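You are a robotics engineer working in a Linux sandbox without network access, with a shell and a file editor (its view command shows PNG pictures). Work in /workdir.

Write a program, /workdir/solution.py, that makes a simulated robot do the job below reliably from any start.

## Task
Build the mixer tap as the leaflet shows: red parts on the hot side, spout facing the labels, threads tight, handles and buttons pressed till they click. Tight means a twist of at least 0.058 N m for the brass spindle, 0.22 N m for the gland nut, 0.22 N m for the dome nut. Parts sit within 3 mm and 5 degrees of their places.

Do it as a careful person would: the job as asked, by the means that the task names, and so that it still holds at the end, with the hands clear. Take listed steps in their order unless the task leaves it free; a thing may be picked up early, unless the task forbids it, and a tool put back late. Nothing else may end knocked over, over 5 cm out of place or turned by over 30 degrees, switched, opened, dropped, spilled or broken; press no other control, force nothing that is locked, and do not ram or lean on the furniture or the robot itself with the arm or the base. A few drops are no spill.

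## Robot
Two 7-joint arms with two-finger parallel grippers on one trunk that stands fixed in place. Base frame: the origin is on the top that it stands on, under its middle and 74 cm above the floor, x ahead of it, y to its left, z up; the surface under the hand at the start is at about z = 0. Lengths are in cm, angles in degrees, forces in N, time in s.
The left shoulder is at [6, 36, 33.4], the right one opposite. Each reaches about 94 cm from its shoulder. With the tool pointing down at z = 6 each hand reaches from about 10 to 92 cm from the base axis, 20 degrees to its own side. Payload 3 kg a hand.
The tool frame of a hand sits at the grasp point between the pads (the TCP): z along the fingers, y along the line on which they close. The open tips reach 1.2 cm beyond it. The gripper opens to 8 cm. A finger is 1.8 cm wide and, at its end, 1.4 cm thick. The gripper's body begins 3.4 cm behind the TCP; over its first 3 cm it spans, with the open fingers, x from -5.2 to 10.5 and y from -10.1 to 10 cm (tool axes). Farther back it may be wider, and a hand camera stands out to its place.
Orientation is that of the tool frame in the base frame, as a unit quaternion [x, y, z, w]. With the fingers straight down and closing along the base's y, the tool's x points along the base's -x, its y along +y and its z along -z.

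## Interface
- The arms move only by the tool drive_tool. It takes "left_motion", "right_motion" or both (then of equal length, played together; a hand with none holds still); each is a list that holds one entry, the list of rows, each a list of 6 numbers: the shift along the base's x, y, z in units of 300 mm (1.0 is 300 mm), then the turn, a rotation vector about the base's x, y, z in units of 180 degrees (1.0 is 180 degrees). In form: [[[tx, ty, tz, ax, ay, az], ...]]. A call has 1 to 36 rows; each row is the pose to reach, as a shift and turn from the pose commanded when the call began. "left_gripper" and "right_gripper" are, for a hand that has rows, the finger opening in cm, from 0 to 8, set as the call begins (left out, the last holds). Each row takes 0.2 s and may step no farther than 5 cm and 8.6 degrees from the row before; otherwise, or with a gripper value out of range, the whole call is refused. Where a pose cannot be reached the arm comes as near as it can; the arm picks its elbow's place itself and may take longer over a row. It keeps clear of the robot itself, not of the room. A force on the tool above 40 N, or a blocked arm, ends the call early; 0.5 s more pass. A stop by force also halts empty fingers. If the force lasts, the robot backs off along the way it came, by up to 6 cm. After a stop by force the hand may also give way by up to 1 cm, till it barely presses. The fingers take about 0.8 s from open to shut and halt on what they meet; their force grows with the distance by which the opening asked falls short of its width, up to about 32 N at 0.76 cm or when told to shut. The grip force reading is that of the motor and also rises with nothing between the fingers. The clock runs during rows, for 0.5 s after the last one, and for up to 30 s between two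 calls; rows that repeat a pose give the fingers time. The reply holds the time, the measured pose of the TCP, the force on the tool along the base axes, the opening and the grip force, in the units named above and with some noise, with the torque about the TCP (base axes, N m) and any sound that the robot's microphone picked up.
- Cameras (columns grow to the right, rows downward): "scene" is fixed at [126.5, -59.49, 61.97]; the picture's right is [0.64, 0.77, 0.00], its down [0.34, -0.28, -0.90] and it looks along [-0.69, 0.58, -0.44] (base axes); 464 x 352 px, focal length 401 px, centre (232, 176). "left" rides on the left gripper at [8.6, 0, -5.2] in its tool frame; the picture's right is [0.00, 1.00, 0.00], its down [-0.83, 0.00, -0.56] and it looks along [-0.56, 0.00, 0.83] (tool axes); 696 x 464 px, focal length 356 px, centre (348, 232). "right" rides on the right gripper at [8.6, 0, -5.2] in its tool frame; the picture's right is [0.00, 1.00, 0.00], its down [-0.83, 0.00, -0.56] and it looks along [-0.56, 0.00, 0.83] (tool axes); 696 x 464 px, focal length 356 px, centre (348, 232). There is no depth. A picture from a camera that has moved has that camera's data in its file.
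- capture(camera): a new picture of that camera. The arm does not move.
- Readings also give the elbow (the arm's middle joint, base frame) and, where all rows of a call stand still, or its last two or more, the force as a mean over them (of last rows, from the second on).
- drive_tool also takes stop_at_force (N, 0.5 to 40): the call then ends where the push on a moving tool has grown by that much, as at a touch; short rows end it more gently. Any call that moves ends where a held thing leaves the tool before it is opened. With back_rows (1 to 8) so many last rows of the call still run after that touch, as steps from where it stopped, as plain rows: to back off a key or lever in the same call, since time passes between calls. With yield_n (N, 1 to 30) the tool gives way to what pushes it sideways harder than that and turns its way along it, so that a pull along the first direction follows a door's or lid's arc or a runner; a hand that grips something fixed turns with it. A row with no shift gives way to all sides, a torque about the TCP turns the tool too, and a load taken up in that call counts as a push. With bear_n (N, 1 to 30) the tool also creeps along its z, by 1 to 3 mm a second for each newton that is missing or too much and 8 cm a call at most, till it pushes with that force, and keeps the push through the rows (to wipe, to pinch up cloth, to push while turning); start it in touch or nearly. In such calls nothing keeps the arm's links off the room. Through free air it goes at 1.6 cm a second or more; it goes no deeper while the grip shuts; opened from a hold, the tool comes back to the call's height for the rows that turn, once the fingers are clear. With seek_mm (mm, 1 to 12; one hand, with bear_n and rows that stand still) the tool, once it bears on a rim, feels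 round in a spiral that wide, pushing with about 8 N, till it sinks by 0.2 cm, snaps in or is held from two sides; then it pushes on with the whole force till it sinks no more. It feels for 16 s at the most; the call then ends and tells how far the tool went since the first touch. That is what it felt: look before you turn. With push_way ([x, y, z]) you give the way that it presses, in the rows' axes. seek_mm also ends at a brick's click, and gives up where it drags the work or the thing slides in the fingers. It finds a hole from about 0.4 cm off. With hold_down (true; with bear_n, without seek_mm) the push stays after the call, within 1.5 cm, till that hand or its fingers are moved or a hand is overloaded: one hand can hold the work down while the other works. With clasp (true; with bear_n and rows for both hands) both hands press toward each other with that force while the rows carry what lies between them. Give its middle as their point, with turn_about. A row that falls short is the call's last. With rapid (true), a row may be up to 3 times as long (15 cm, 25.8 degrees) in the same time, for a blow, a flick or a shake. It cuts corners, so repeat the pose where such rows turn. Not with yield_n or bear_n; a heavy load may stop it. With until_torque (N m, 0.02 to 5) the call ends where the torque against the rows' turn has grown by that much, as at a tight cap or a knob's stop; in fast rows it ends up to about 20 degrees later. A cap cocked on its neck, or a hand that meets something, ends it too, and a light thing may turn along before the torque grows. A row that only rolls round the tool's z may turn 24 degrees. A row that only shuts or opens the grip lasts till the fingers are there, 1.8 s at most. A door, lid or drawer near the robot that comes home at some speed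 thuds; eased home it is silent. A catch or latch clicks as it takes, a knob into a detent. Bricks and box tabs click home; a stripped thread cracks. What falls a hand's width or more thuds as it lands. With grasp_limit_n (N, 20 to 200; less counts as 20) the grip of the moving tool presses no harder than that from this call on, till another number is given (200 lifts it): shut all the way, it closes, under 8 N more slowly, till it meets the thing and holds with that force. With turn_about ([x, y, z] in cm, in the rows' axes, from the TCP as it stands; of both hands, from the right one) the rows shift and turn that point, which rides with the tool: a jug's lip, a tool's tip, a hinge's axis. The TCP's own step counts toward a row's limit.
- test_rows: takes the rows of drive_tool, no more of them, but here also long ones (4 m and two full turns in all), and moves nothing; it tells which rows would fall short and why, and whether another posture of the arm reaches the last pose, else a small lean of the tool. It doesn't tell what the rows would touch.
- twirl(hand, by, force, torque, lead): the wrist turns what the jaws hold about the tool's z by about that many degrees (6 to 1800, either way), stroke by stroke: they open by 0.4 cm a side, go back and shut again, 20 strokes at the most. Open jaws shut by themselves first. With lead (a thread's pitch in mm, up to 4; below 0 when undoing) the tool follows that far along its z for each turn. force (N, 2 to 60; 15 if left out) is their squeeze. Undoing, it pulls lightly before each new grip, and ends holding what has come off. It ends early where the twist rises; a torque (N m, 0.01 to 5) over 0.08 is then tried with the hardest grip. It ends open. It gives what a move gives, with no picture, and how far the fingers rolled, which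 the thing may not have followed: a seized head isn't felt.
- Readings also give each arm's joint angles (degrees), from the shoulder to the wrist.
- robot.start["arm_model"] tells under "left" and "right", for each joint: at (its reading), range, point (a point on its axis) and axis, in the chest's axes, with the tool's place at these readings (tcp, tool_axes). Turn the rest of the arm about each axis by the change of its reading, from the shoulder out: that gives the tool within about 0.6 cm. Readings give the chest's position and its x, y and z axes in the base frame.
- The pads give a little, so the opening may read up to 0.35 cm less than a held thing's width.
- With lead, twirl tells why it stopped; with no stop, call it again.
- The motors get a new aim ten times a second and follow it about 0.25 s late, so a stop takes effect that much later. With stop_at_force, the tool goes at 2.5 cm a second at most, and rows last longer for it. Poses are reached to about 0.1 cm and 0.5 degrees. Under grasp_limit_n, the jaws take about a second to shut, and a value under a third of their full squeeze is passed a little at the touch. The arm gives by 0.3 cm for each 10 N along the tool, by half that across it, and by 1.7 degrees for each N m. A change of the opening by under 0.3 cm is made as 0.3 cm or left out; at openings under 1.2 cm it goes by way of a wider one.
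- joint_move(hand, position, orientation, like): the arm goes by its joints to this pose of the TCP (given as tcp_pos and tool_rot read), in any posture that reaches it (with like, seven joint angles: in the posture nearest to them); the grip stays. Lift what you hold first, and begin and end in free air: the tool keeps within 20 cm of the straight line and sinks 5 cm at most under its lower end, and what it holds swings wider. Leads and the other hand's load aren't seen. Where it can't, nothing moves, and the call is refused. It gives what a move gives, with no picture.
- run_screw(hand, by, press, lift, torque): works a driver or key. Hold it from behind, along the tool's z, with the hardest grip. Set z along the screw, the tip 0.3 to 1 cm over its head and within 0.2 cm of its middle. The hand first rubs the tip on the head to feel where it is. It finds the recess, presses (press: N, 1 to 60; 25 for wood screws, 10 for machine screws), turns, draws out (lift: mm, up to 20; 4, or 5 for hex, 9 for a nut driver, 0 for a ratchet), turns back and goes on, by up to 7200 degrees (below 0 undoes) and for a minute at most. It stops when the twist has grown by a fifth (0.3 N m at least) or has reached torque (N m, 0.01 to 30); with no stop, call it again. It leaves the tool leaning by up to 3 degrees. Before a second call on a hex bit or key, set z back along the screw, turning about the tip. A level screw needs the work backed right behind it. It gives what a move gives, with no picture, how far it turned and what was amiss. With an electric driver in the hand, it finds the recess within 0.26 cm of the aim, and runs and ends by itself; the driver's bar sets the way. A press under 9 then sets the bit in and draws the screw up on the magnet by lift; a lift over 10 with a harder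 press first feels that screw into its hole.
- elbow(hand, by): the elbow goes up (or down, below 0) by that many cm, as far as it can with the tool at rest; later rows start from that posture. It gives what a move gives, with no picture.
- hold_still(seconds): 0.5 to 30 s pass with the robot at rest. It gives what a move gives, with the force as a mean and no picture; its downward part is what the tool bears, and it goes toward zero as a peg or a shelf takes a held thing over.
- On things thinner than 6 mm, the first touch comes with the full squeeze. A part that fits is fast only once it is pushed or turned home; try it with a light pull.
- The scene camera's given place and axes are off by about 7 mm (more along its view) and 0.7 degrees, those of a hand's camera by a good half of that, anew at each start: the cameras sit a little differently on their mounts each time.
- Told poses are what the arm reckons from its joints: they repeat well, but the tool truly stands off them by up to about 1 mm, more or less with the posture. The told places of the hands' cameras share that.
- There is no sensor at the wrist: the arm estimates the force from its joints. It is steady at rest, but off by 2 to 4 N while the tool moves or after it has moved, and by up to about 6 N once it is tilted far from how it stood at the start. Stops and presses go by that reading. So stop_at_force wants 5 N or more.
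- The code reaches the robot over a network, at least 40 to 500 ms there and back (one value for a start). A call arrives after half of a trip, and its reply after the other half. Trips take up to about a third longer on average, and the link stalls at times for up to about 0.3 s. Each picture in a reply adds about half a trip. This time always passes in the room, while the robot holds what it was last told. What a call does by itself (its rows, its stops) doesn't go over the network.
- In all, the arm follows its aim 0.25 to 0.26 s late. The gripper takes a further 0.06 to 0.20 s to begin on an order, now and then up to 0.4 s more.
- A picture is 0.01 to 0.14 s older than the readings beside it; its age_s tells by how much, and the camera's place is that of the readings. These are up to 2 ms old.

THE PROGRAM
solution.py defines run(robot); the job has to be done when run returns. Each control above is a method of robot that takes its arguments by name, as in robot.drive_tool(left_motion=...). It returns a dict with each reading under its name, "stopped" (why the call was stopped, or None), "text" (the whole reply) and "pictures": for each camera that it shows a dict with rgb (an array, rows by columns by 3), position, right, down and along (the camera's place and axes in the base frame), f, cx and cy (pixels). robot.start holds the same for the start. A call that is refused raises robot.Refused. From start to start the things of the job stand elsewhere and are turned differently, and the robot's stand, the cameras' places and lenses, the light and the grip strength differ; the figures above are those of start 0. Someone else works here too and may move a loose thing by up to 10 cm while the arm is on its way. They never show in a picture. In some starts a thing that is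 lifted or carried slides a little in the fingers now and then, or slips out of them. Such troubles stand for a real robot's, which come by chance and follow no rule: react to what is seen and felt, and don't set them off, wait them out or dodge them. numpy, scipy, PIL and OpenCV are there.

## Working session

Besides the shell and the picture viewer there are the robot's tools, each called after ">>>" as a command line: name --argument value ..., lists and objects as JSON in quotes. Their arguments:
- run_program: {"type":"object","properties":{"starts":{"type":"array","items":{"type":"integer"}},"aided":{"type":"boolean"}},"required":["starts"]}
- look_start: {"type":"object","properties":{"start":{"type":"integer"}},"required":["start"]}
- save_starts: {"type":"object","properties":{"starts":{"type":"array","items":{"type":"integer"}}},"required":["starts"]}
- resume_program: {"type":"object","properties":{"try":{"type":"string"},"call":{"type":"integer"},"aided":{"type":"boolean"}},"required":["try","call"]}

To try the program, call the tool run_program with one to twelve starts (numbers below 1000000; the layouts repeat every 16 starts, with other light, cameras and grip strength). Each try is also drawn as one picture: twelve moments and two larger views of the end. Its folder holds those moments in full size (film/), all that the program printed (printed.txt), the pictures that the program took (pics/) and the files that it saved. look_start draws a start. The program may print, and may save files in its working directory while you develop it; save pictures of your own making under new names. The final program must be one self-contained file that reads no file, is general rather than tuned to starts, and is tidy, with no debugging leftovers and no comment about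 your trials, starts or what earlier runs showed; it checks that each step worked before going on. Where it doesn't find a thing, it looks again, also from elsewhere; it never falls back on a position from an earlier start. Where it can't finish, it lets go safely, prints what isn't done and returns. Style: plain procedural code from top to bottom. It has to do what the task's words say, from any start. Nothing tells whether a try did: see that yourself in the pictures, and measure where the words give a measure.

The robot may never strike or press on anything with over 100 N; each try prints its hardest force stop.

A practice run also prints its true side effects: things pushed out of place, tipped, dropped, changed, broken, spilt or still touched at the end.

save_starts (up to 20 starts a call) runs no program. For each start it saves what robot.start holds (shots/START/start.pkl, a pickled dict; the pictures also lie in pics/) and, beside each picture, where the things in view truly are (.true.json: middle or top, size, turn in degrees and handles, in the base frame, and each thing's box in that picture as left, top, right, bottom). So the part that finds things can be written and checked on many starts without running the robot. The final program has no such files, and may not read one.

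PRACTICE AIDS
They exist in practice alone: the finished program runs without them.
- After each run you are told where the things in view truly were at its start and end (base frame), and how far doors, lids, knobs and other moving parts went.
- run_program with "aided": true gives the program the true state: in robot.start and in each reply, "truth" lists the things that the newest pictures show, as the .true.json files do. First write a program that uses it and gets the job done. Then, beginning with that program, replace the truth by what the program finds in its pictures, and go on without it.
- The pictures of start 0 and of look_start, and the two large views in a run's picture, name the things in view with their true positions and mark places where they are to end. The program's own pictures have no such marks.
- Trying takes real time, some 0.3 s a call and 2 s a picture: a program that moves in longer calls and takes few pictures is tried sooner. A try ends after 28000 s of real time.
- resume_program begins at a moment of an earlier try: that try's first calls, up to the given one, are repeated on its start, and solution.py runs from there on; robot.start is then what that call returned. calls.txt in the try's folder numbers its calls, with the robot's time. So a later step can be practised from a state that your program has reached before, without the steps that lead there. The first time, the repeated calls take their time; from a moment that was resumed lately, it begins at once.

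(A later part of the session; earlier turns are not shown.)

```bash
cd /workdir && cat src/c_vision.py src/d_scene.py
```

```text
# ---------------------------------------------------------------- shapes

def solid(outline, origin=(0, 0, 0), frame=np.eye(3), rims=True):
    """A solid of revolution, with the points on its rims and faces that pictures are compared at."""
    corners = np.array(outline, float)
    sides = np.roll(corners, -1, 0) - corners
    normals = unit(sides[:, ::-1] * [-1, 1])
    rim, face = [np.zeros((0, 13))], []
    for (r, h), side, normal, before in zip(corners, sides, normals, np.roll(normals, 1, 0)):
        if rims and r > 0 and before[0] * normal[1] - before[1] * normal[0] < 0:
            a = np.linspace(0, 360, int(60 * r), endpoint=False)
            rim.append(np.c_[ring(r, h, a), ring(1, 0, a + 90), ring(*normal, a), ring(*before, a),
                             np.full(len(a), normal @ before < 0.85)])
        a = np.arange(0, 360, 30)
        middle = (r, h) + side / 2
        face.append(np.c_[ring(*middle, a), ring(*normal, a) * middle[0] * np.linalg.norm(side)])
    section = cv2.fillPoly(np.zeros((600, 150), np.uint8), [np.int32(np.round(corners * 50))], 1)
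    section = cv2.erode(section, np.ones((3, 3)))
    section[[0, -1]] = 0
    return dict(corners=corners, sides=sides, rim=np.vstack(rim), face=np.vstack(face), section=section,
                origin=np.array(origin, float), frame=frame)


def ring(r, h, degrees):
    a = np.radians(degrees)
    return np.c_[r * np.cos(a), r * np.sin(a), h + 0 * a]


def unhidden(piece, points, eye):
    rays = points[:, None] + unit(eye - points)[:, None] * np.arange(0.08, 4.5, 0.08)[:, None]
    r = np.minimum(np.hypot(rays[..., 0], rays[..., 1]) * 50 + 0.5, 149).astype(int)
    return ~piece["section"][np.clip(rays[..., 2] * 50 + 0.5, 0, 599).astype(int), r].any(1)


def contour(shape, eye):
    """Points and tangents of the edges that show from the eye, in the shape's own frame."""
    found = []
    for piece in shape:
        e = (eye - piece["origin"]) @ piece["frame"]
        rim = piece["rim"]
        rays = e - rim[:, :3]
        grazing = (rays * rim[:, 6:9]).sum(1) * (rays * rim[:, 9:12]).sum(1) < 0
        rows = [rim[grazing | (rim[:, 12] > 0), :6]]
        for (r, h), (dr, dh) in zip(piece["corners"], piece["sides"]):
            cosine = (r + dr / dh * (e[2] - h)) / np.hypot(e[0], e[1]) if dh < -0.25 else 1
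            if abs(cosine) < 1:
                s = np.arange(0.05, -dh, 0.1) / -dh
                for sign in (1, -1):
                    a = heading(e) + sign * np.degrees(np.arccos(cosine)) + 0 * s
                    rows.append(np.c_[ring(r + dr * s, h + dh * s, a), unit(ring(dr, dh, a))])
        rows = np.vstack(rows)
        rows = rows[unhidden(piece, rows[:, :3], e)]
        found.append(np.c_[rows[:, :3] @ piece["frame"].T + piece["origin"], rows[:, 3:] @ piece["frame"].T])
    found = np.vstack(found)
    return found[:, :3], found[:, 3:]


def surface(shape, eye):
    """Points on the shape's faces that show from the eye, with their apparent areas."""
    found = []
    for piece in shape:
        e, face = (eye - piece["origin"]) @ piece["frame"], piece["face"]
        area = (unit(e - face[:, :3]) * face[:, 3:]).sum(1)
        keep = (area > 0) & unhidden(piece, face[:, :3], e)
        found.append(np.c_[face[keep, :3] @ piece["frame"].T + piece["origin"], area[keep]])
    found = np.vstack(found)
    return found[:, :3], found[:, 3]


def add_shapes():
    for kind in KINDS.values():
        kind["shape"] = [solid(kind["outline"])]
        kind["radius"], kind["height"] = np.max(kind["outline"], 0)
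    tube = [(0, 8.8)] + [(0.77, h) for h in np.linspace(8.8, 0, 5)] + [(0, 0)]
    outlet = [(0.8, 1.35), (1.05, 1.35), (1.05, 0), (0.8, 0)]
    KINDS["spout"]["shape"] += [solid(tube, (2.4, 0, 1.72), turn([0, 1, 0], 80), False), solid(outlet, (13.5, 0, 0.7))]


def body_shape():
    bore = [(1.05, 1.3), (1.36, 1.3), (1.36, 0), (1.05, 0)]
    post = [(0, 5.1), (0.69, 5.1), (0.69, 3.85), (1.08, 3.85), (1.08, 0), (0, 0)]
    return [solid(bore, SITES[site] + UP * 6.5) for site in ("hot", "cold")] + [solid(post, UP * 5.6)]


# ---------------------------------------------------------------- pictures

def camera_pose(picture):
    """The tool's pose as the picture tells it."""
    axes = Rotation.from_matrix(np.c_[picture["right"], picture["down"], picture["along"]]).as_matrix()
    R = axes @ MOUNT_AXES.T
    return np.array(picture["position"], float) - R @ MOUNT, R


def edge_map(rgb, blur):
    """The direction of the edge at each pixel, as a double angle, with a length of up to 1."""
    soft = cv2.GaussianBlur(rgb, (0, 0), blur)
    light = cv2.GaussianBlur(rgb.mean(2), (0, 0), 4 * blur)[..., None] + 25
    gx, gy = (cv2.Sobel(soft, cv2.CV_32F, *d, scale=blur / 8) / light for d in ((1, 0), (0, 1)))
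    xx, xy, yy = (gx * gx).sum(2), (gx * gy).sum(2), (gy * gy).sum(2)
    return np.dstack([xx - yy, 2 * xy]) / (xx + yy + 0.06 ** 2)[..., None]


def colour_map(rgb):
    """The index in COLOURS of each pixel."""
    hue, saturation, value = cv2.split(cv2.cvtColor(cv2.GaussianBlur(rgb, (0, 0), 0.8), cv2.COLOR_RGB2HSV))
    around = cv2.blur(value, (71, 71))
    green = (hue > 80) & (hue < 190) & (saturation > 0.1)
    glaring = (abs(hue - 57) < 11) & (saturation > 0.2) & (value > 1.1 * around)
    tests = [(abs(wrap(hue + 4)) < 13) & (saturation > 0.35) & (value > 30),
             (abs(hue - 217) < 22) & (saturation > 0.35) & (value > 30),
             (abs(hue - 45) < 13) & (saturation > 0.55) & (value > 0.4 * around) | glaring,
             (value < 0.45 * around) & ~(green & (saturation > 0.3) & (value > 20)),
             (saturation < 0.3) & ~green | (abs(hue - 47) < 13) & (saturation < 0.45)]
    return np.select(tests, [1, 2, 3, 4, 5]).astype(np.uint8)


def view_of(hand, picture, distance):
    """Prepares a picture of things that lie about that far from the camera."""
    p, R = camera_pose(picture)
    rgb = np.float32(picture["rgb"])
    view = dict(hand=hand, p=p - bias[hand], R=R, f=picture["f"], rgb=rgb, colours=colour_map(rgb),
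                centre=np.array([picture["cx"], picture["cy"]]) - 0.5, free=np.zeros(rgb.shape[:2], np.uint8),
                edges=edge_map(rgb, 1.0), broad=edge_map(rgb, 0.12 * picture["f"] / distance))
    view["free"][3:-3, 3:-3] = 1
    for side in (1, -1):
        finger = np.array([(x, side * (gap(hand) / 2 + y), z) for x in (-1.0, 1.0)
                           for y, z in ((-0.05, 1.3), (1.5, 1.3), (-0.05, -1), (0.4, -3.4), (3, -3.4))])
        cv2.fillConvexPoly(view["free"], cv2.convexHull(np.int32(project(view, finger @ R.T + view["p"]))), 0)
    return view


def look(robot, hand, distance):
    return view_of(hand, robot.capture(camera=hand)["pictures"][hand], distance)


def eye_of(view):
    return view["p"] + view["R"] @ (MOUNT + mounts[view["hand"]][3:])


def project(view, points):
    roll = Rotation.from_rotvec(mounts[view["hand"]][:3], degrees=True).as_matrix()
    q = (points - eye_of(view)) @ (view["R"] @ MOUNT_AXES @ roll)
    return q[..., :2] / np.maximum(q[..., 2:], 0.5) * view["f"] + view["centre"]


def sample(image, pixels):
    mode = cv2.INTER_NEAREST if image.dtype == np.uint8 else cv2.INTER_LINEAR
    return cv2.remap(image, np.float32(pixels), None, mode)


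def seen_contour(view, shape, p, R, thin=1):
    """The contour's points in the shape's frame, their pixels and the normals there."""
    points, tangents = (a[::thin] for a in contour(shape, (eye_of(view) - p) @ R))
    pixels = project(view, points @ R.T + p)
    along = unit(project(view, (points + 0.01 * tangents) @ R.T + p) - pixels)
    return points, pixels, along[:, ::-1] * [1, -1]


def showing(views, p, count=4):
    """The views that show this place best."""
    views = [v for v in views if sample(v["free"], project(v, p[None, None]))[0, 0]]
    return sorted(views, key=lambda v: np.linalg.norm(project(v, p) - v["centre"]))[:count]


# ---------------------------------------------------------------- matching shapes to pictures

def match(views, shape, colour, p, R, shifts=None):
    """How well edges and colour agree with the shape at this pose (0 to 1 each), or at each shift from it."""
    edges, thin = ("edges", 1) if shifts is None else ("broad", 3)
    shifts = np.zeros((1, 3)) if shifts is None else shifts
    sums = np.zeros((4, len(shifts)))
    for view in views:
        points, _, normals = seen_contour(view, shape, p, R, thin)
        pixels = project(view, points @ R.T + p + shifts[:, None])
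        free = sample(view["free"], pixels)
        double = np.c_[normals[:, 0] ** 2 - normals[:, 1] ** 2, 2 * normals[:, 0] * normals[:, 1]]
        sums[0] += (np.einsum("snk,nk->sn", sample(view[edges], pixels), double) * free).mean(1)
        sums[1] += free.mean(1)
        if colour:
            points, area = surface(shape, (eye_of(view) - p) @ R)
            pixels = project(view, points @ R.T + p + shifts[:, None])
            weight = sample(view["free"], pixels) * area / area.sum()
            sums[2] += (weight * (sample(view["colours"], pixels) == COLOURS.index(colour))).sum(1)
            sums[3] += weight.sum(1)
    hidden = 0.4 * (len(views) - sums[1])
    return (sums[0] + 0.15 * hidden) / (sums[1] + hidden), sums[2] / np.maximum(sums[3], 0.6)


def grid(reach, pitch, heights):
    steps = np.arange(-reach, reach + 0.01, pitch)
    return np.stack(np.meshgrid(steps, steps, heights), -1).reshape(-1, 3)


def nearest_edges(view, pixels, normals, reach):
    """The edge found within reach pixels along each normal, and how clear it is."""
    steps = np.arange(-reach - 1, reach + 1.01, 0.5)
    line = sample(view["rgb"], pixels[:, None] + normals[:, None] * steps[:, None])
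    slope = np.linalg.norm(line[:, 2:] - line[:, :-2], axis=2) / (line.mean((1, 2))[:, None] + 25)
    slope = cv2.GaussianBlur(slope, (5, 1), 1.0)
    before, here, after, steps = slope[:, :-2], slope[:, 1:-1], slope[:, 2:], steps[2:-2]
    merit = (here >= before) * (here > after) * np.minimum(here, 0.4) * np.exp(-1.5 * (steps / reach) ** 2)
    best = np.arange(len(pixels)), merit.argmax(1)
    bend = np.minimum(before - 2 * here + after, -1e-6)
    offset = steps[best[1]] + 0.25 * np.clip((before - after) / bend, -1, 1)[best]
    clear = np.clip((here[best] - 0.04) / 0.15, 0, 1) * (merit[best] > 0) * sample(view["free"], pixels[None])[0]
    return pixels + normals * offset[:, None], clear


def fit(views, shape, p, R, doubt, pivot, reaches=(6, 4, 3, 2), axes=np.eye(3)):
    """Moves a pose till its contours lie on the edges in the views.

    doubt: how far it may shift along and turn about the axes; six more numbers free the camera's mount too.
    """
    doubt = np.array(doubt, float)
    hand = views[0]["hand"]
    mount = mounts[hand].copy()

    def pose(x):
        x = x * doubt
        if len(x) > 6:
            mounts[hand] = mount + x[6:]
        spin = Rotation.from_rotvec(axes @ x[3:6], degrees=True).as_matrix()
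        return pivot + spin @ (p - pivot) + axes @ x[:3], spin @ R

    def misfit(x, marks):
        q, Q = pose(x)
        gaps = [clear * ((project(view, points @ Q.T + q) - edge) * normals).sum(1)
                for view, points, normals, edge, clear in marks]
        return np.concatenate(gaps + [x])

    x = np.zeros(len(doubt))
    for reach in reaches:
        marks = []
        for view in views:
            points, pixels, normals = seen_contour(view, shape, *pose(x))
            marks.append((view, points, normals, *nearest_edges(view, pixels, normals, reach)))
        x = least_squares(misfit, x, args=(marks,), loss="cauchy", f_scale=reach / 4, max_nfev=8).x
    return pose(x)


# ---------------------------------------------------------------- finding things

def level_plane(level):
    """The cells of a map of the table, 4 to the cm, as points at this level."""
    x, y = np.meshgrid(np.arange(400) / 4, np.arange(640) / 4 - 80)
    return np.dstack([x, y, level + 0 * x])


def spots(views, colour, size, level, count, within=1):
    """The places at this level where most edges of this colour show; long straight edges count little."""
    plane = level_plane(level)
    found, seen = np.zeros((2, *plane.shape[:2]), np.float32)
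    for view in views:
        pixels = project(view, plane)
        free = sample(view["free"], pixels)
        coloured = free * (sample(view["colours"], pixels) == COLOURS.index(colour))
        edges = sample(view["broad"], pixels) * coloured[..., None]
        blurred = cv2.GaussianBlur(np.dstack([edges, np.linalg.norm(edges, axis=2), free]), (0, 0), 4 * size)
        found += blurred[..., 2] - 0.85 * np.linalg.norm(blurred[..., :2], axis=2)
        seen += blurred[..., 3]
    density = found / np.maximum(seen, 1) * within
    places = []
    while len(places) < count and density.max() > 0.005:
        row, column = np.unravel_index(density.argmax(), density.shape)
        places.append(plane[row, column])
        cv2.circle(density, (int(column), int(row)), int(10 * size), 0, -1)
    return places


def find_body(views):
    """The rough pose of the tap body, from its red and blue labels and its rims."""
    shape, shifts, best = body_shape(), grid(1.8, 0.2, [-0.4, 0, 0.4]), (0.2, None)
    for red in spots(views, "red", 1.5, BOARD, 5):
        for blue in spots(views, "blue", 1.5, BOARD, 4):
            if abs(np.linalg.norm(blue - red) - 20.3) < 2.5:
                for twist in (-4, -2, 0, 2, 4):
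                    R = turn(UP, heading(blue - red) - 90 + twist)
                    p = (red + blue) / 2 - R @ [3.8, 0, BOARD]
                    near = showing(views, p + UP * RIM, 2)
                    scores = np.array([match([view], shape, None, p, R, shifts)[0] for view in near])
                    if near and scores.max(1).mean() > best[0]:
                        best = scores.max(1).mean(), (p + shifts[scores.argmax(1)].mean(0) * [1, 1, 0], R)
    return best[1]


def calibrate(hand, views, p, R):
    """Measures the camera's seat on its mount and the body's pose together; False if they do not agree."""
    shape, shifts = body_shape(), grid(2.0, 0.125, [-0.6, -0.3, 0, 0.3, 0.6])
    marks = np.array([SITES["hot"] + UP * RIM, SITES["cold"] + UP * RIM, UP * POST])
    mounts[hand] = np.zeros(6)
    seen = [project(view, marks @ R.T + p + shifts[match([view], shape, None, p, R, shifts)[0].argmax()])
            for view in views]

    def misfit(x):
        mounts[hand] = x[3:] * 0.4
        placed = marks @ (turn(UP, x[2]) @ R).T + p + [x[0], x[1], 0]
        return np.concatenate([(project(view, placed) - pixels).ravel() for view, pixels in zip(views, seen)] + [x])

    x = least_squares(misfit, least_squares(misfit, np.zeros(9), loss="soft_l1").x, loss="cauchy", f_scale=2).x
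    misfit(x)
    p, R = p + [x[0], x[1], 0], turn(UP, x[2]) @ R
    body[hand] = fit(views, shape, p, R, [0.5, 0.5, 0.02, 0.02, 0.02, 2] + [0.4] * 6, p + UP * RIM, (5, 4, 3, 2, 2))
    return match(views, shape, None, *body[hand])[0][0] > 0.4


def find_leaflet(views):
    """Finds the leaflet's foot: a line 42 cm long with paper behind it and bare table before it."""
    plane = level_plane(TABLE)
    paper, seen = np.zeros((2, *plane.shape[:2]), np.float32)
    for view in views:
        pixels = project(view, plane)
        rgb, free = sample(view["rgb"], pixels), sample(view["free"], pixels)
        paper += free * (0.35 - np.clip((rgb[..., 0] - rgb[..., 2]) / (rgb.max(2) + 10), 0, 0.4))
        seen += free
    paper = cv2.GaussianBlur(paper / np.maximum(seen, 1), (0, 0), 1.5)
    feet = np.stack(np.meshgrid(np.arange(24, 40, 0.5), np.arange(-36, 36.0)), -1).reshape(-1, 1, 2)
    best = -np.inf
    for yaw in np.arange(-20, 20.1, 1.5):
        front, along = turn(UP, yaw)[:2, :2].T
        line = feet + np.arange(-20.5, 21)[:, None] * along
        behind, before = (sample(paper, (line + d * front + [0, 80]) * 4) for d in (-0.7, 0.7))
        scores = (behind - before).mean(1)
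        if scores.max() > best:
            best = scores.max()
            leaflet.update(foot=np.append(feet[scores.argmax(), 0], TABLE), R=turn(UP, yaw))
    return best > 0.08


def middle(part):
    return part["p"] + part["R"][:, 2] * KINDS[part["kind"]]["height"] / 2


def depth_below(kind, R):
    """How far a part in this attitude reaches below its foot."""
    r, h = np.transpose(KINDS[kind]["outline"])
    return np.max(r * np.hypot(R[2, 0], R[2, 1]) - h * R[2, 2])


def attitudes(kind):
    """The ways a part may rest, from the likely to the unlikely: its rotations, and whether it rests squarely."""
    def tipped(tilt, pitch):
        return [turn(UP, yaw) @ turn([0, 1, 0], tilt) for yaw in range(0, 360, pitch)]
    if kind == "spout":
        return [([R @ turn([1, 0, 0], roll) for roll in rolls for R in tipped(3, 5)], False)
                for rolls in ((0,), (20, -20), (85, -85))]
    if kind == "spindle":
        return [(tipped(96, 12), True), (tipped(84, 12) + tipped(96, 12) + tipped(108, 12), False), ([np.eye(3)], True)]
    ways = [([np.eye(3)], True), (tipped(22, 45), False)]
    if kind in ("washer", "seal"):
        return ways + [(tipped(55, 30), False)]
    if "valve" in kind:
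        return ways + [(tipped(104, 12), False)]
    return ways + [(tipped(180, 360), True), (tipped(55, 30) + tipped(90, 20) + tipped(155, 60), False)]


def refined(views, kind, p, R, square=False):
    """The best reading near this pose, with a score for how well the views bear it out: about 1 where it is plain."""
    spec = KINDS[kind]
    doubt = [0.5, 0.5, 0.001, 0.001, 0.001, 6] if square else [0.5, 0.5, 0.2, 6, 6, 6]
    p, R = fit(views, spec["shape"], p, R, doubt, middle(dict(kind=kind, p=p, R=R)), (3, 2, 2))
    edges, colour = match(views, spec["shape"], spec["colour"], p, R)
    return dict(kind=kind, p=p, R=R, state="loose", score=(edges[0] + min(colour[0] - 0.5, 0) * 0.8) / spec["clear"])


def oddness(part, square, chart):
    """How much the score is to be doubted because nothing accounts for the part resting like this."""
    kind, points, upright = part["kind"], bulk(part), part["R"][2, 2]
    room = min(np.linalg.norm((middle(part) - on_body("right", site))[:2]) for site in SITES.values())
    if room < 1.1 + 0.8 * KINDS[kind]["radius"]:
        return 1
    if square:
        return 0.3 * (np.mean(points[:, 2] < height_at(fixture_map(), points) - 0.2) > 0.12) + 0.05 * (upright < -0.9)
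    if kind == "spout" or np.ptp(height_at(widened(chart, 0.25), points)) > 0:
        return 0.07
    return 0.07 if abs(upright) < 0.7 and kind != "spindle" else 0.3


def try_spot(views, chart, kind, spot, rotations, square, lifts=(-0.45, 0, 0.45)):
    """The best reading of what lies at the spot as a part of this kind; lifts are heights over the ground."""
    spec, best, ground = KINDS[kind], (-np.inf,), fixture_map()
    views = showing(views, spot, 3)
    if not views:
        return None

    def places(spot, reach):
        points = grid(reach, 0.25, list({0, spec.get("perch", 0)}) if square else lifts) + spot * [1, 1, 0]
        return points + height_at(ground, points)[:, None] * UP

    points = places(spot, 2.5 if kind == "spindle" else 1.5)
    if kind == "spout" and rotations[0][2, 2] > 0.5:
        points = places(spot, 2.0)
        hubs = match(views, spec["shape"][:1], None, points.mean(0), np.eye(3), points - points.mean(0))[0]
        if hubs.max() < 0.25:
            return None
        points = places(points[hubs.argmax()], 0.75)
    for R in rotations:
        feet = points - R[:, 2] * spec["height"] / 2 * [1, 1, 0] + UP * depth_below(kind, R)
        edges, colour = match(views, spec["shape"], spec["colour"], feet.mean(0), R, feet - feet.mean(0))
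        scores = edges + 0.3 * colour
        if scores.max() > best[0]:
            best = scores.max(), feet[scores.argmax()], R
    part = refined(views, kind, *best[1:], square)
    score = part["score"] - oddness(part, square, chart)
    length = np.mean([len(contour(spec["shape"], (eye_of(view) - part["p"]) @ part["R"])[0]) for view in views])
    return dict(part, score=score, evidence=(score - 0.4) * length)


def on_body(hand, offset):
    p, R = body[hand]
    return p + R @ offset


def mask_out(views, pieces):
    """Leaves what these clouds of points cover out of all further matching."""
    for view in views:
        for piece in pieces:
            hull = cv2.convexHull(np.int32(project(view, piece)))
            cv2.polylines(cv2.fillConvexPoly(view["free"], hull, 0), [hull], True, 0, 3)


def missing(kind):
    return sum(name == kind for name, _ in STEPS) - sum(part["kind"] == kind for part in parts)


def find_parts(views):
    """Adds the missing parts that the views show: first in their likely attitudes, and the plainest kinds last."""
    x, y, _ = np.moveaxis((level_plane(0) - body["right"][0]) @ body["right"][1], -1, 0)
    area = (abs(x - 4) < 24) & (abs(y) < 50) & (leaflet_map() < 3)
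    mask_out(views, uprights() + [piece for part in parts for piece in pieces_of(part)])
    for tier, enough in ((0, 0.75), (1, 0.75), (2, 0.75), (3, 0.75), (0, 0.62), (1, 0.62)):
        for kind, spec in KINDS.items():
            if not missing(kind) or tier >= len(attitudes(kind)):
                continue
            chart = obstacle_map()
            readings = [try_spot(views, chart, kind, spot, *attitudes(kind)[tier])
                        for spot in spots(views, spec["colour"], 0.9, fixture_map() + 1.3, 24, area)]
            for part in sorted(filter(None, readings), key=lambda part: -part["score"]):
                alone = all(np.linalg.norm(middle(part) - middle(other)) > 1.5 for other in parts)
                if missing(kind) and part["score"] > enough and alone:
                    parts.append(part)
                    mask_out(views, pieces_of(part))
```

```bash
cd /workdir && cat src/e_clear.py src/f_look.py
```

```text
# ---------------------------------------------------------------- keeping clear

def block(xs, ys, zs):
    """Points that fill a box."""
    spans = [np.linspace(a, b, int(abs(b - a) / 1.4) + 2) for a, b in (xs, ys, zs)]
    return np.stack(np.meshgrid(*spans), -1).reshape(-1, 3)


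def hand_points(opening):
    """The fingers, palm, camera and wrist in the tool frame, all but the fingertips a little oversize."""
    finger = np.vstack([block((-0.9, 0.9), (0, 1.4), (-0.9, TIP)), block((-1, 1), (0.4, 2.9), (-3.4, -2.6))])
    finger = finger + [0, opening / 2, 0]
    return np.vstack([finger, finger * [1, -1, 1], block((-2.1, 2.1), (-10.2, 10.2), (-3.2, -3.1)),
                      block((7.4, 10.6), (-1.5, 1.5), (-4.1, -4.0)), block((-5.3, 7.4), (-1.6, 1.6), (-4.8, -4.7)),
                      ring(6, -9, np.arange(0, 360, 20)), ring(9, -18, np.arange(0, 360, 20))])


def bulk(part):
    """Points on the part's outside, in the frame that its pose is given in."""
    corners = np.array(KINDS[part["kind"]]["outline"])
    points = [ring(r, h, np.arange(0, 360, 30)) for r, h in corners]
    if part["kind"] == "spout":
        points += [block((u, u + 1), (-0.8, 0.8), (0.7 + u / 5.7, 2.3 + u / 5.7)) for u in range(2, 12)]
        points += [block((12, 14.6), (-1, 1), (0.7, 4.2))]
    return np.vstack(points) @ part["R"].T + part["p"]


def pieces_of(part):
    """The part's bulk in convex pieces."""
    points = bulk(part)
    if part["kind"] != "spout":
        return [points]
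    reach = (points - part["p"]) @ part["R"][:, 0]
    return [points[(reach > a) & (reach < b)] for a, b in ((-2, 1.9), (1.9, 3.1), (2.9, 7.1), (6.9, 12.1), (11.9, 15))]


def uprights():
    """Points on the two bosses and the post that stand on the tap's bar."""
    return [np.vstack([ring(radius, z, np.arange(0, 360, 30)) for z in (BAR, top)]) + on_body("right", SITES[site])
            for site, radius, top in (("hot", 1.4, RIM), ("cold", 1.4, RIM), ("post", 1.1, POST))]


def cells(points):
    """Where points lie on a map of the table, 4 cells to the cm."""
    return np.int32(np.round((points[..., :2] - [0, -80]) * 4))


def stamp(chart, points):
    layer = cv2.fillConvexPoly(np.zeros_like(chart), cv2.convexHull(cells(points)), float(points[:, 2].max()))
    np.maximum(chart, layer, out=chart)


def height_at(chart, points):
    x, y = np.moveaxis(cells(points), -1, 0)
    return chart[np.clip(y, 0, chart.shape[0] - 1), np.clip(x, 0, chart.shape[1] - 1)]


def fixture_map():
    """How high the mat, the board with its rails and the tap's bar stand."""
    chart = np.zeros((640, 400), np.float32)
    p, R = body["right"][0] * [1, 1, 0], turn(UP, heading(body["right"][1][:, 0]))
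    for xs, ys, top in (((-11, 21), (-38, 38), MAT), ((-6, 6), (-5.6, 5.6), BOARD), ((-4.9, 4.9), (-14.8, 14.8), BOARD),
                        ((-2.3, 2.3), (-12.3, 12.3), BAR)):
        stamp(chart, block(xs, ys, (top, top)) @ R.T + p)
    return chart


def leaflet_map():
    ahead, beside, _ = np.moveaxis((level_plane(TABLE) - leaflet["foot"]) @ leaflet["R"], -1, 0)
    return np.float32(np.clip((0.5 - ahead) * 2.1, 0, 28) * (abs(beside) < 22))


def obstacle_map(*skip):
    """How high everything stands, but for the parts to skip and those in the hands."""
    chart = fixture_map()
    standing = [part for part in parts if id(part) not in map(id, skip) and part["state"] not in SIDE]
    for piece in uprights() + [piece for part in standing for piece in pieces_of(part)]:
        stamp(chart, piece)
    for radius, tops in ((0.4, bumps), (0.8, stands)):
        for top in tops:
            stamp(chart, ring(radius, 0, np.arange(0, 360, 60)) + top)
    return np.maximum(chart, leaflet_map())


def widened(chart, margin):
    return cv2.dilate(chart, cv2.getStructuringElement(cv2.MORPH_ELLIPSE, (int(8 * margin) + 1,) * 2))


def intrusion(chart, points, poses):
    """For each pose, how deep the points would reach into what stands on the map."""
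    placed = points @ np.array([R.T for _, R in poses]) + np.array([p for p, _ in poses])[:, None]
    return (height_at(chart, placed) - placed[..., 2]).max(1)


def crowding(chart, points, poses):
    """A cost for each pose: 0 with room to spare, over 10 where it would touch something."""
    return sum(weight * np.clip(intrusion(widened(chart, margin), points, poses) * 5, 0, 1)
               for margin, weight in ((0, 20), (0.25, 5), (0.5, 2), (1, 1), (1.75, 0.5)))


def strain(hand, p, R):
    """A cost that grows as the pose nears the limits of the arm."""
    reach = np.linalg.norm((p - 21 * R[:, 2])[:2] - SHOULDER * [1, SIDE[hand]])
    twist = abs(wrist_angle(hand, p, R) - WRIST_MIDDLE)
    return 2 * max(0, reach - 76) + max(0, 27 - reach) + max(0, twist - 145) / 2


def held(hand):
    return next((part for part in parts if part["state"] == hand), None)


def forget(part):
    parts[:] = [other for other in parts if other is not part]


def travel(robot, hand, p, R, grip=None):
    """Goes to a pose over whatever is in the way, no higher than it has to."""
    part = held(hand)
    points = np.vstack([hand_points(max(gap(hand), grip or 0))] + ([bulk(part)] if part else []))
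    chart = widened(obstacle_map(), 1.75)
    for _ in range(4):
        p0, R0 = aim[hand]
        for height in np.arange(min(p0[2], p[2]), 40):
            start, end = (p0 + UP * max(0, height - p0[2]), R0), (p + UP * max(0, height - p[2]), R)
            if intrusion(chart, points, [start] + path(hand, start, end, 1.5)).max() < -1.2:
                break
        goals = [start] * 2 * int(height > p0[2]) + [end] * 2 * int(height > p[2]) + [(p, R)]
        if play(robot, {hand: route(hand, goals, 3.5 if part else 4.8)}, {hand: grip}):
            return
        if "left the tool" not in str(now["stopped"]):
            break
        check_grip(hand)
    raise Trouble("the %s hand did not get to its place" % hand)


def park(robot, hand):
    p = np.array([46.0, 47 * SIDE[hand], 30])
    if np.linalg.norm(aim[hand][0] - p) > 2:
        travel(robot, hand, p, down())


def free_place(hand, lean):
    """The pose that puts the held part on the mat, on this hand's side and as far from other things as may be."""
    chart, load = obstacle_map(), bulk(held(hand))
    chart[chart < MAT] = BOARD
    room = np.minimum(cv2.distanceTransform(np.uint8(chart < 1.5), cv2.DIST_L2, 5) / 4,
                      cv2.distanceTransform(np.uint8(chart < 5), cv2.DIST_L2, 5) / 4 - 7)
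    places = np.array([on_body(hand, (x, y * SIDE[hand], MAT)) for x in range(-5, 14) for y in range(18, 35)])
    points, poses, costs = np.vstack([load, hand_points(gap(hand))]), [], []
    for yaw in (0, 90, -90, 180):
        R = down(yaw, lean)
        ways = [(p - UP * (points @ R[2]).min(), R) for p in places]
        costs += list(crowding(obstacle_map(), points, [(p + UP * 0.1, R) for p, _ in ways]) + abs(yaw) / 90
                      + [strain(hand, *way) - height_at(room, way[0] + load @ R.T).min() for way in ways])
        poses += ways
    return poses[np.argmin(costs)]


# ---------------------------------------------------------------- looking about

def look_pose(target, yaw, lean, distance):
    R = down(yaw, lean)
    return target - R @ (MOUNT + distance * MOUNT_AXES[:, 2]), R


def survey(robot):
    """Pictures of the whole work area from both hands; each further sweep looks from other places."""
    dx, dy = next(SWEEPS)
    views = []
    for x, y, lean in ((42, -43, 34), (52, -43, 26), (64, -43, 15), (64, -19, 15), (52, -19, 26), (42, -19, 34)):
        eyes = dict(right=np.array([x + dx, y + dy, 31]), left=np.array([x + dx, y + dy + 48, 31]))
        play(robot, {hand: route(hand, [look_pose(eyes[hand], 0, lean, 0)]) for hand in SIDE}, dict(left=8, right=8))
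        views += [look(robot, hand, 29) for hand in SIDE]
    return views


def measure_body(robot, hand, p, R):
    """Looks at the tap body from all round, closely and from afar, to calibrate this hand's camera on it."""
    yaw, half = heading(R[:, 0]), -90 * SIDE[hand]
    views = []
    for site, spin, lean, distance in (("post", 0, 30, 22), ("hot", 0, 0, 15), ("cold", 0, 0, 15),
                                       ("post", half, 0, 17), ("cold", 2 * half, 0, 15), ("hot", 2 * half, 0, 15),
                                       ("post", 2 * half, 20, 21)):
        travel(robot, hand, *look_pose(p + R @ SITES[site] + UP * (RIM + 0.5), yaw + spin, lean, distance), 8)
        views.append(look(robot, hand, distance))
    return calibrate(hand, views, p, R)


def get_bearings(robot):
    """Finds the tap body, the leaflet and the parts."""
    for hand in SIDE:
        resync(hand)
        bias[hand] = camera_pose(robot.start["pictures"][hand])[0] - tcp(hand)
    for _ in range(3):
        mounts.update(left=np.zeros(6), right=np.zeros(6))
        views = survey(robot)
        rough = find_body(views)
        if rough is None or not find_leaflet(views):
            continue
        body.update(left=rough, right=rough)
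        for hand in ("right", "left"):
            park(robot, OTHER[hand])
            if not measure_body(robot, hand, *rough):
                break
        else:
            find_leaflet(views)
            return find_parts(views)
    raise Trouble("the tap body and the leaflet were not made out")


def still_there(views, part):
    views = showing(views, middle(part), 3)
    return views and refined(views, part["kind"], part["p"], part["R"])["score"] > 0.65


def loose(kind):
    return [part for part in parts if part["kind"] == kind and part["state"] in ("loose", "felt")]


def search(robot, kind, in_vain=()):
    """Looks over the table anew till a part of this kind shows; at first not where it was just looked for in vain."""
    for sweep in range(4):
        for hand in SIDE:
            park(robot, hand)
        views = survey(robot)
        parts[:] = [part for part in parts if part["state"] != "loose" or still_there(views, part)]
        mask_out(views, in_vain if sweep == 0 else ())
        find_parts(views)
        if loose(kind):
            return
    raise Trouble("no %s is to be seen" % kind)


def close_views(robot, hand, part, yaw):
    """Two slanting pictures of the part from near by and from different sides, ending about at this yaw."""
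    spout = part["kind"] == "spout"
    target = middle(part) + part["R"][:, 0] * 5 * spout
    options = [(yaw + spin, lean, distance + 5 * spout) for spin in range(-180, 180, 30)
               for lean in (0, 14, 28) for distance in (17, 21, 26)]
    poses = [look_pose(target, *option) for option in options]
    sights = np.array([-R @ MOUNT_AXES[:, 2] for _, R in poses])
    rays = target + sights[:, None] * np.arange(2, 16, 0.5)[:, None]
    hidden = (height_at(widened(obstacle_map(part), 1), rays) > rays[..., 2]).any(1)
    costs = 8 * hidden + 20 * (intrusion(widened(obstacle_map(), 1.75), hand_points(8), poses) > -1.2)
    costs = costs + [strain(hand, *pose) + lean / 10 + distance / 6 for pose, (_, lean, distance) in zip(poses, options)]
    detour = np.array([abs(wrap(spin - yaw)) / 90 for spin, _, _ in options])
    apart = np.degrees(np.arccos(np.clip(sights @ sights.T, -1, 1)))
    pairs = (costs + detour / 2)[:, None] + (costs + detour) + np.maximum(0, 46 - apart) / 4
    views = []
    for k in np.unravel_index(pairs.argmin(), pairs.shape):
        travel(robot, hand, *poses[k], 8)
        views.append(look(robot, hand, options[k][2]))
    return views


def best_reading(views, part):
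    """The pose that fits the views best, of all ways to rest near the part's last place; None if none fits."""
    kind, spot, chart = part["kind"], middle(part), obstacle_map(part)
    lift = part["p"][2] - depth_below(kind, part["R"]) - height_at(fixture_map(), spot)
    readings = [try_spot(views, chart, kind, spot, *attitude) for attitude in attitudes(kind)]
    readings.append(try_spot(views, chart, kind, spot, [part["R"]], False, lift + np.arange(-0.75, 0.8, 0.25)))
    readings = [reading for reading in readings if reading and reading["score"] > 0.58]
    return max(readings, key=lambda reading: reading["evidence"], default=None)


def locate(robot, hand, part, yaw):
    """Measures the part's pose from near by; False if it is not where it was."""
    reading = best_reading(close_views(robot, hand, part, yaw), part)
    part.update(reading or {})
    return bool(reading)
```

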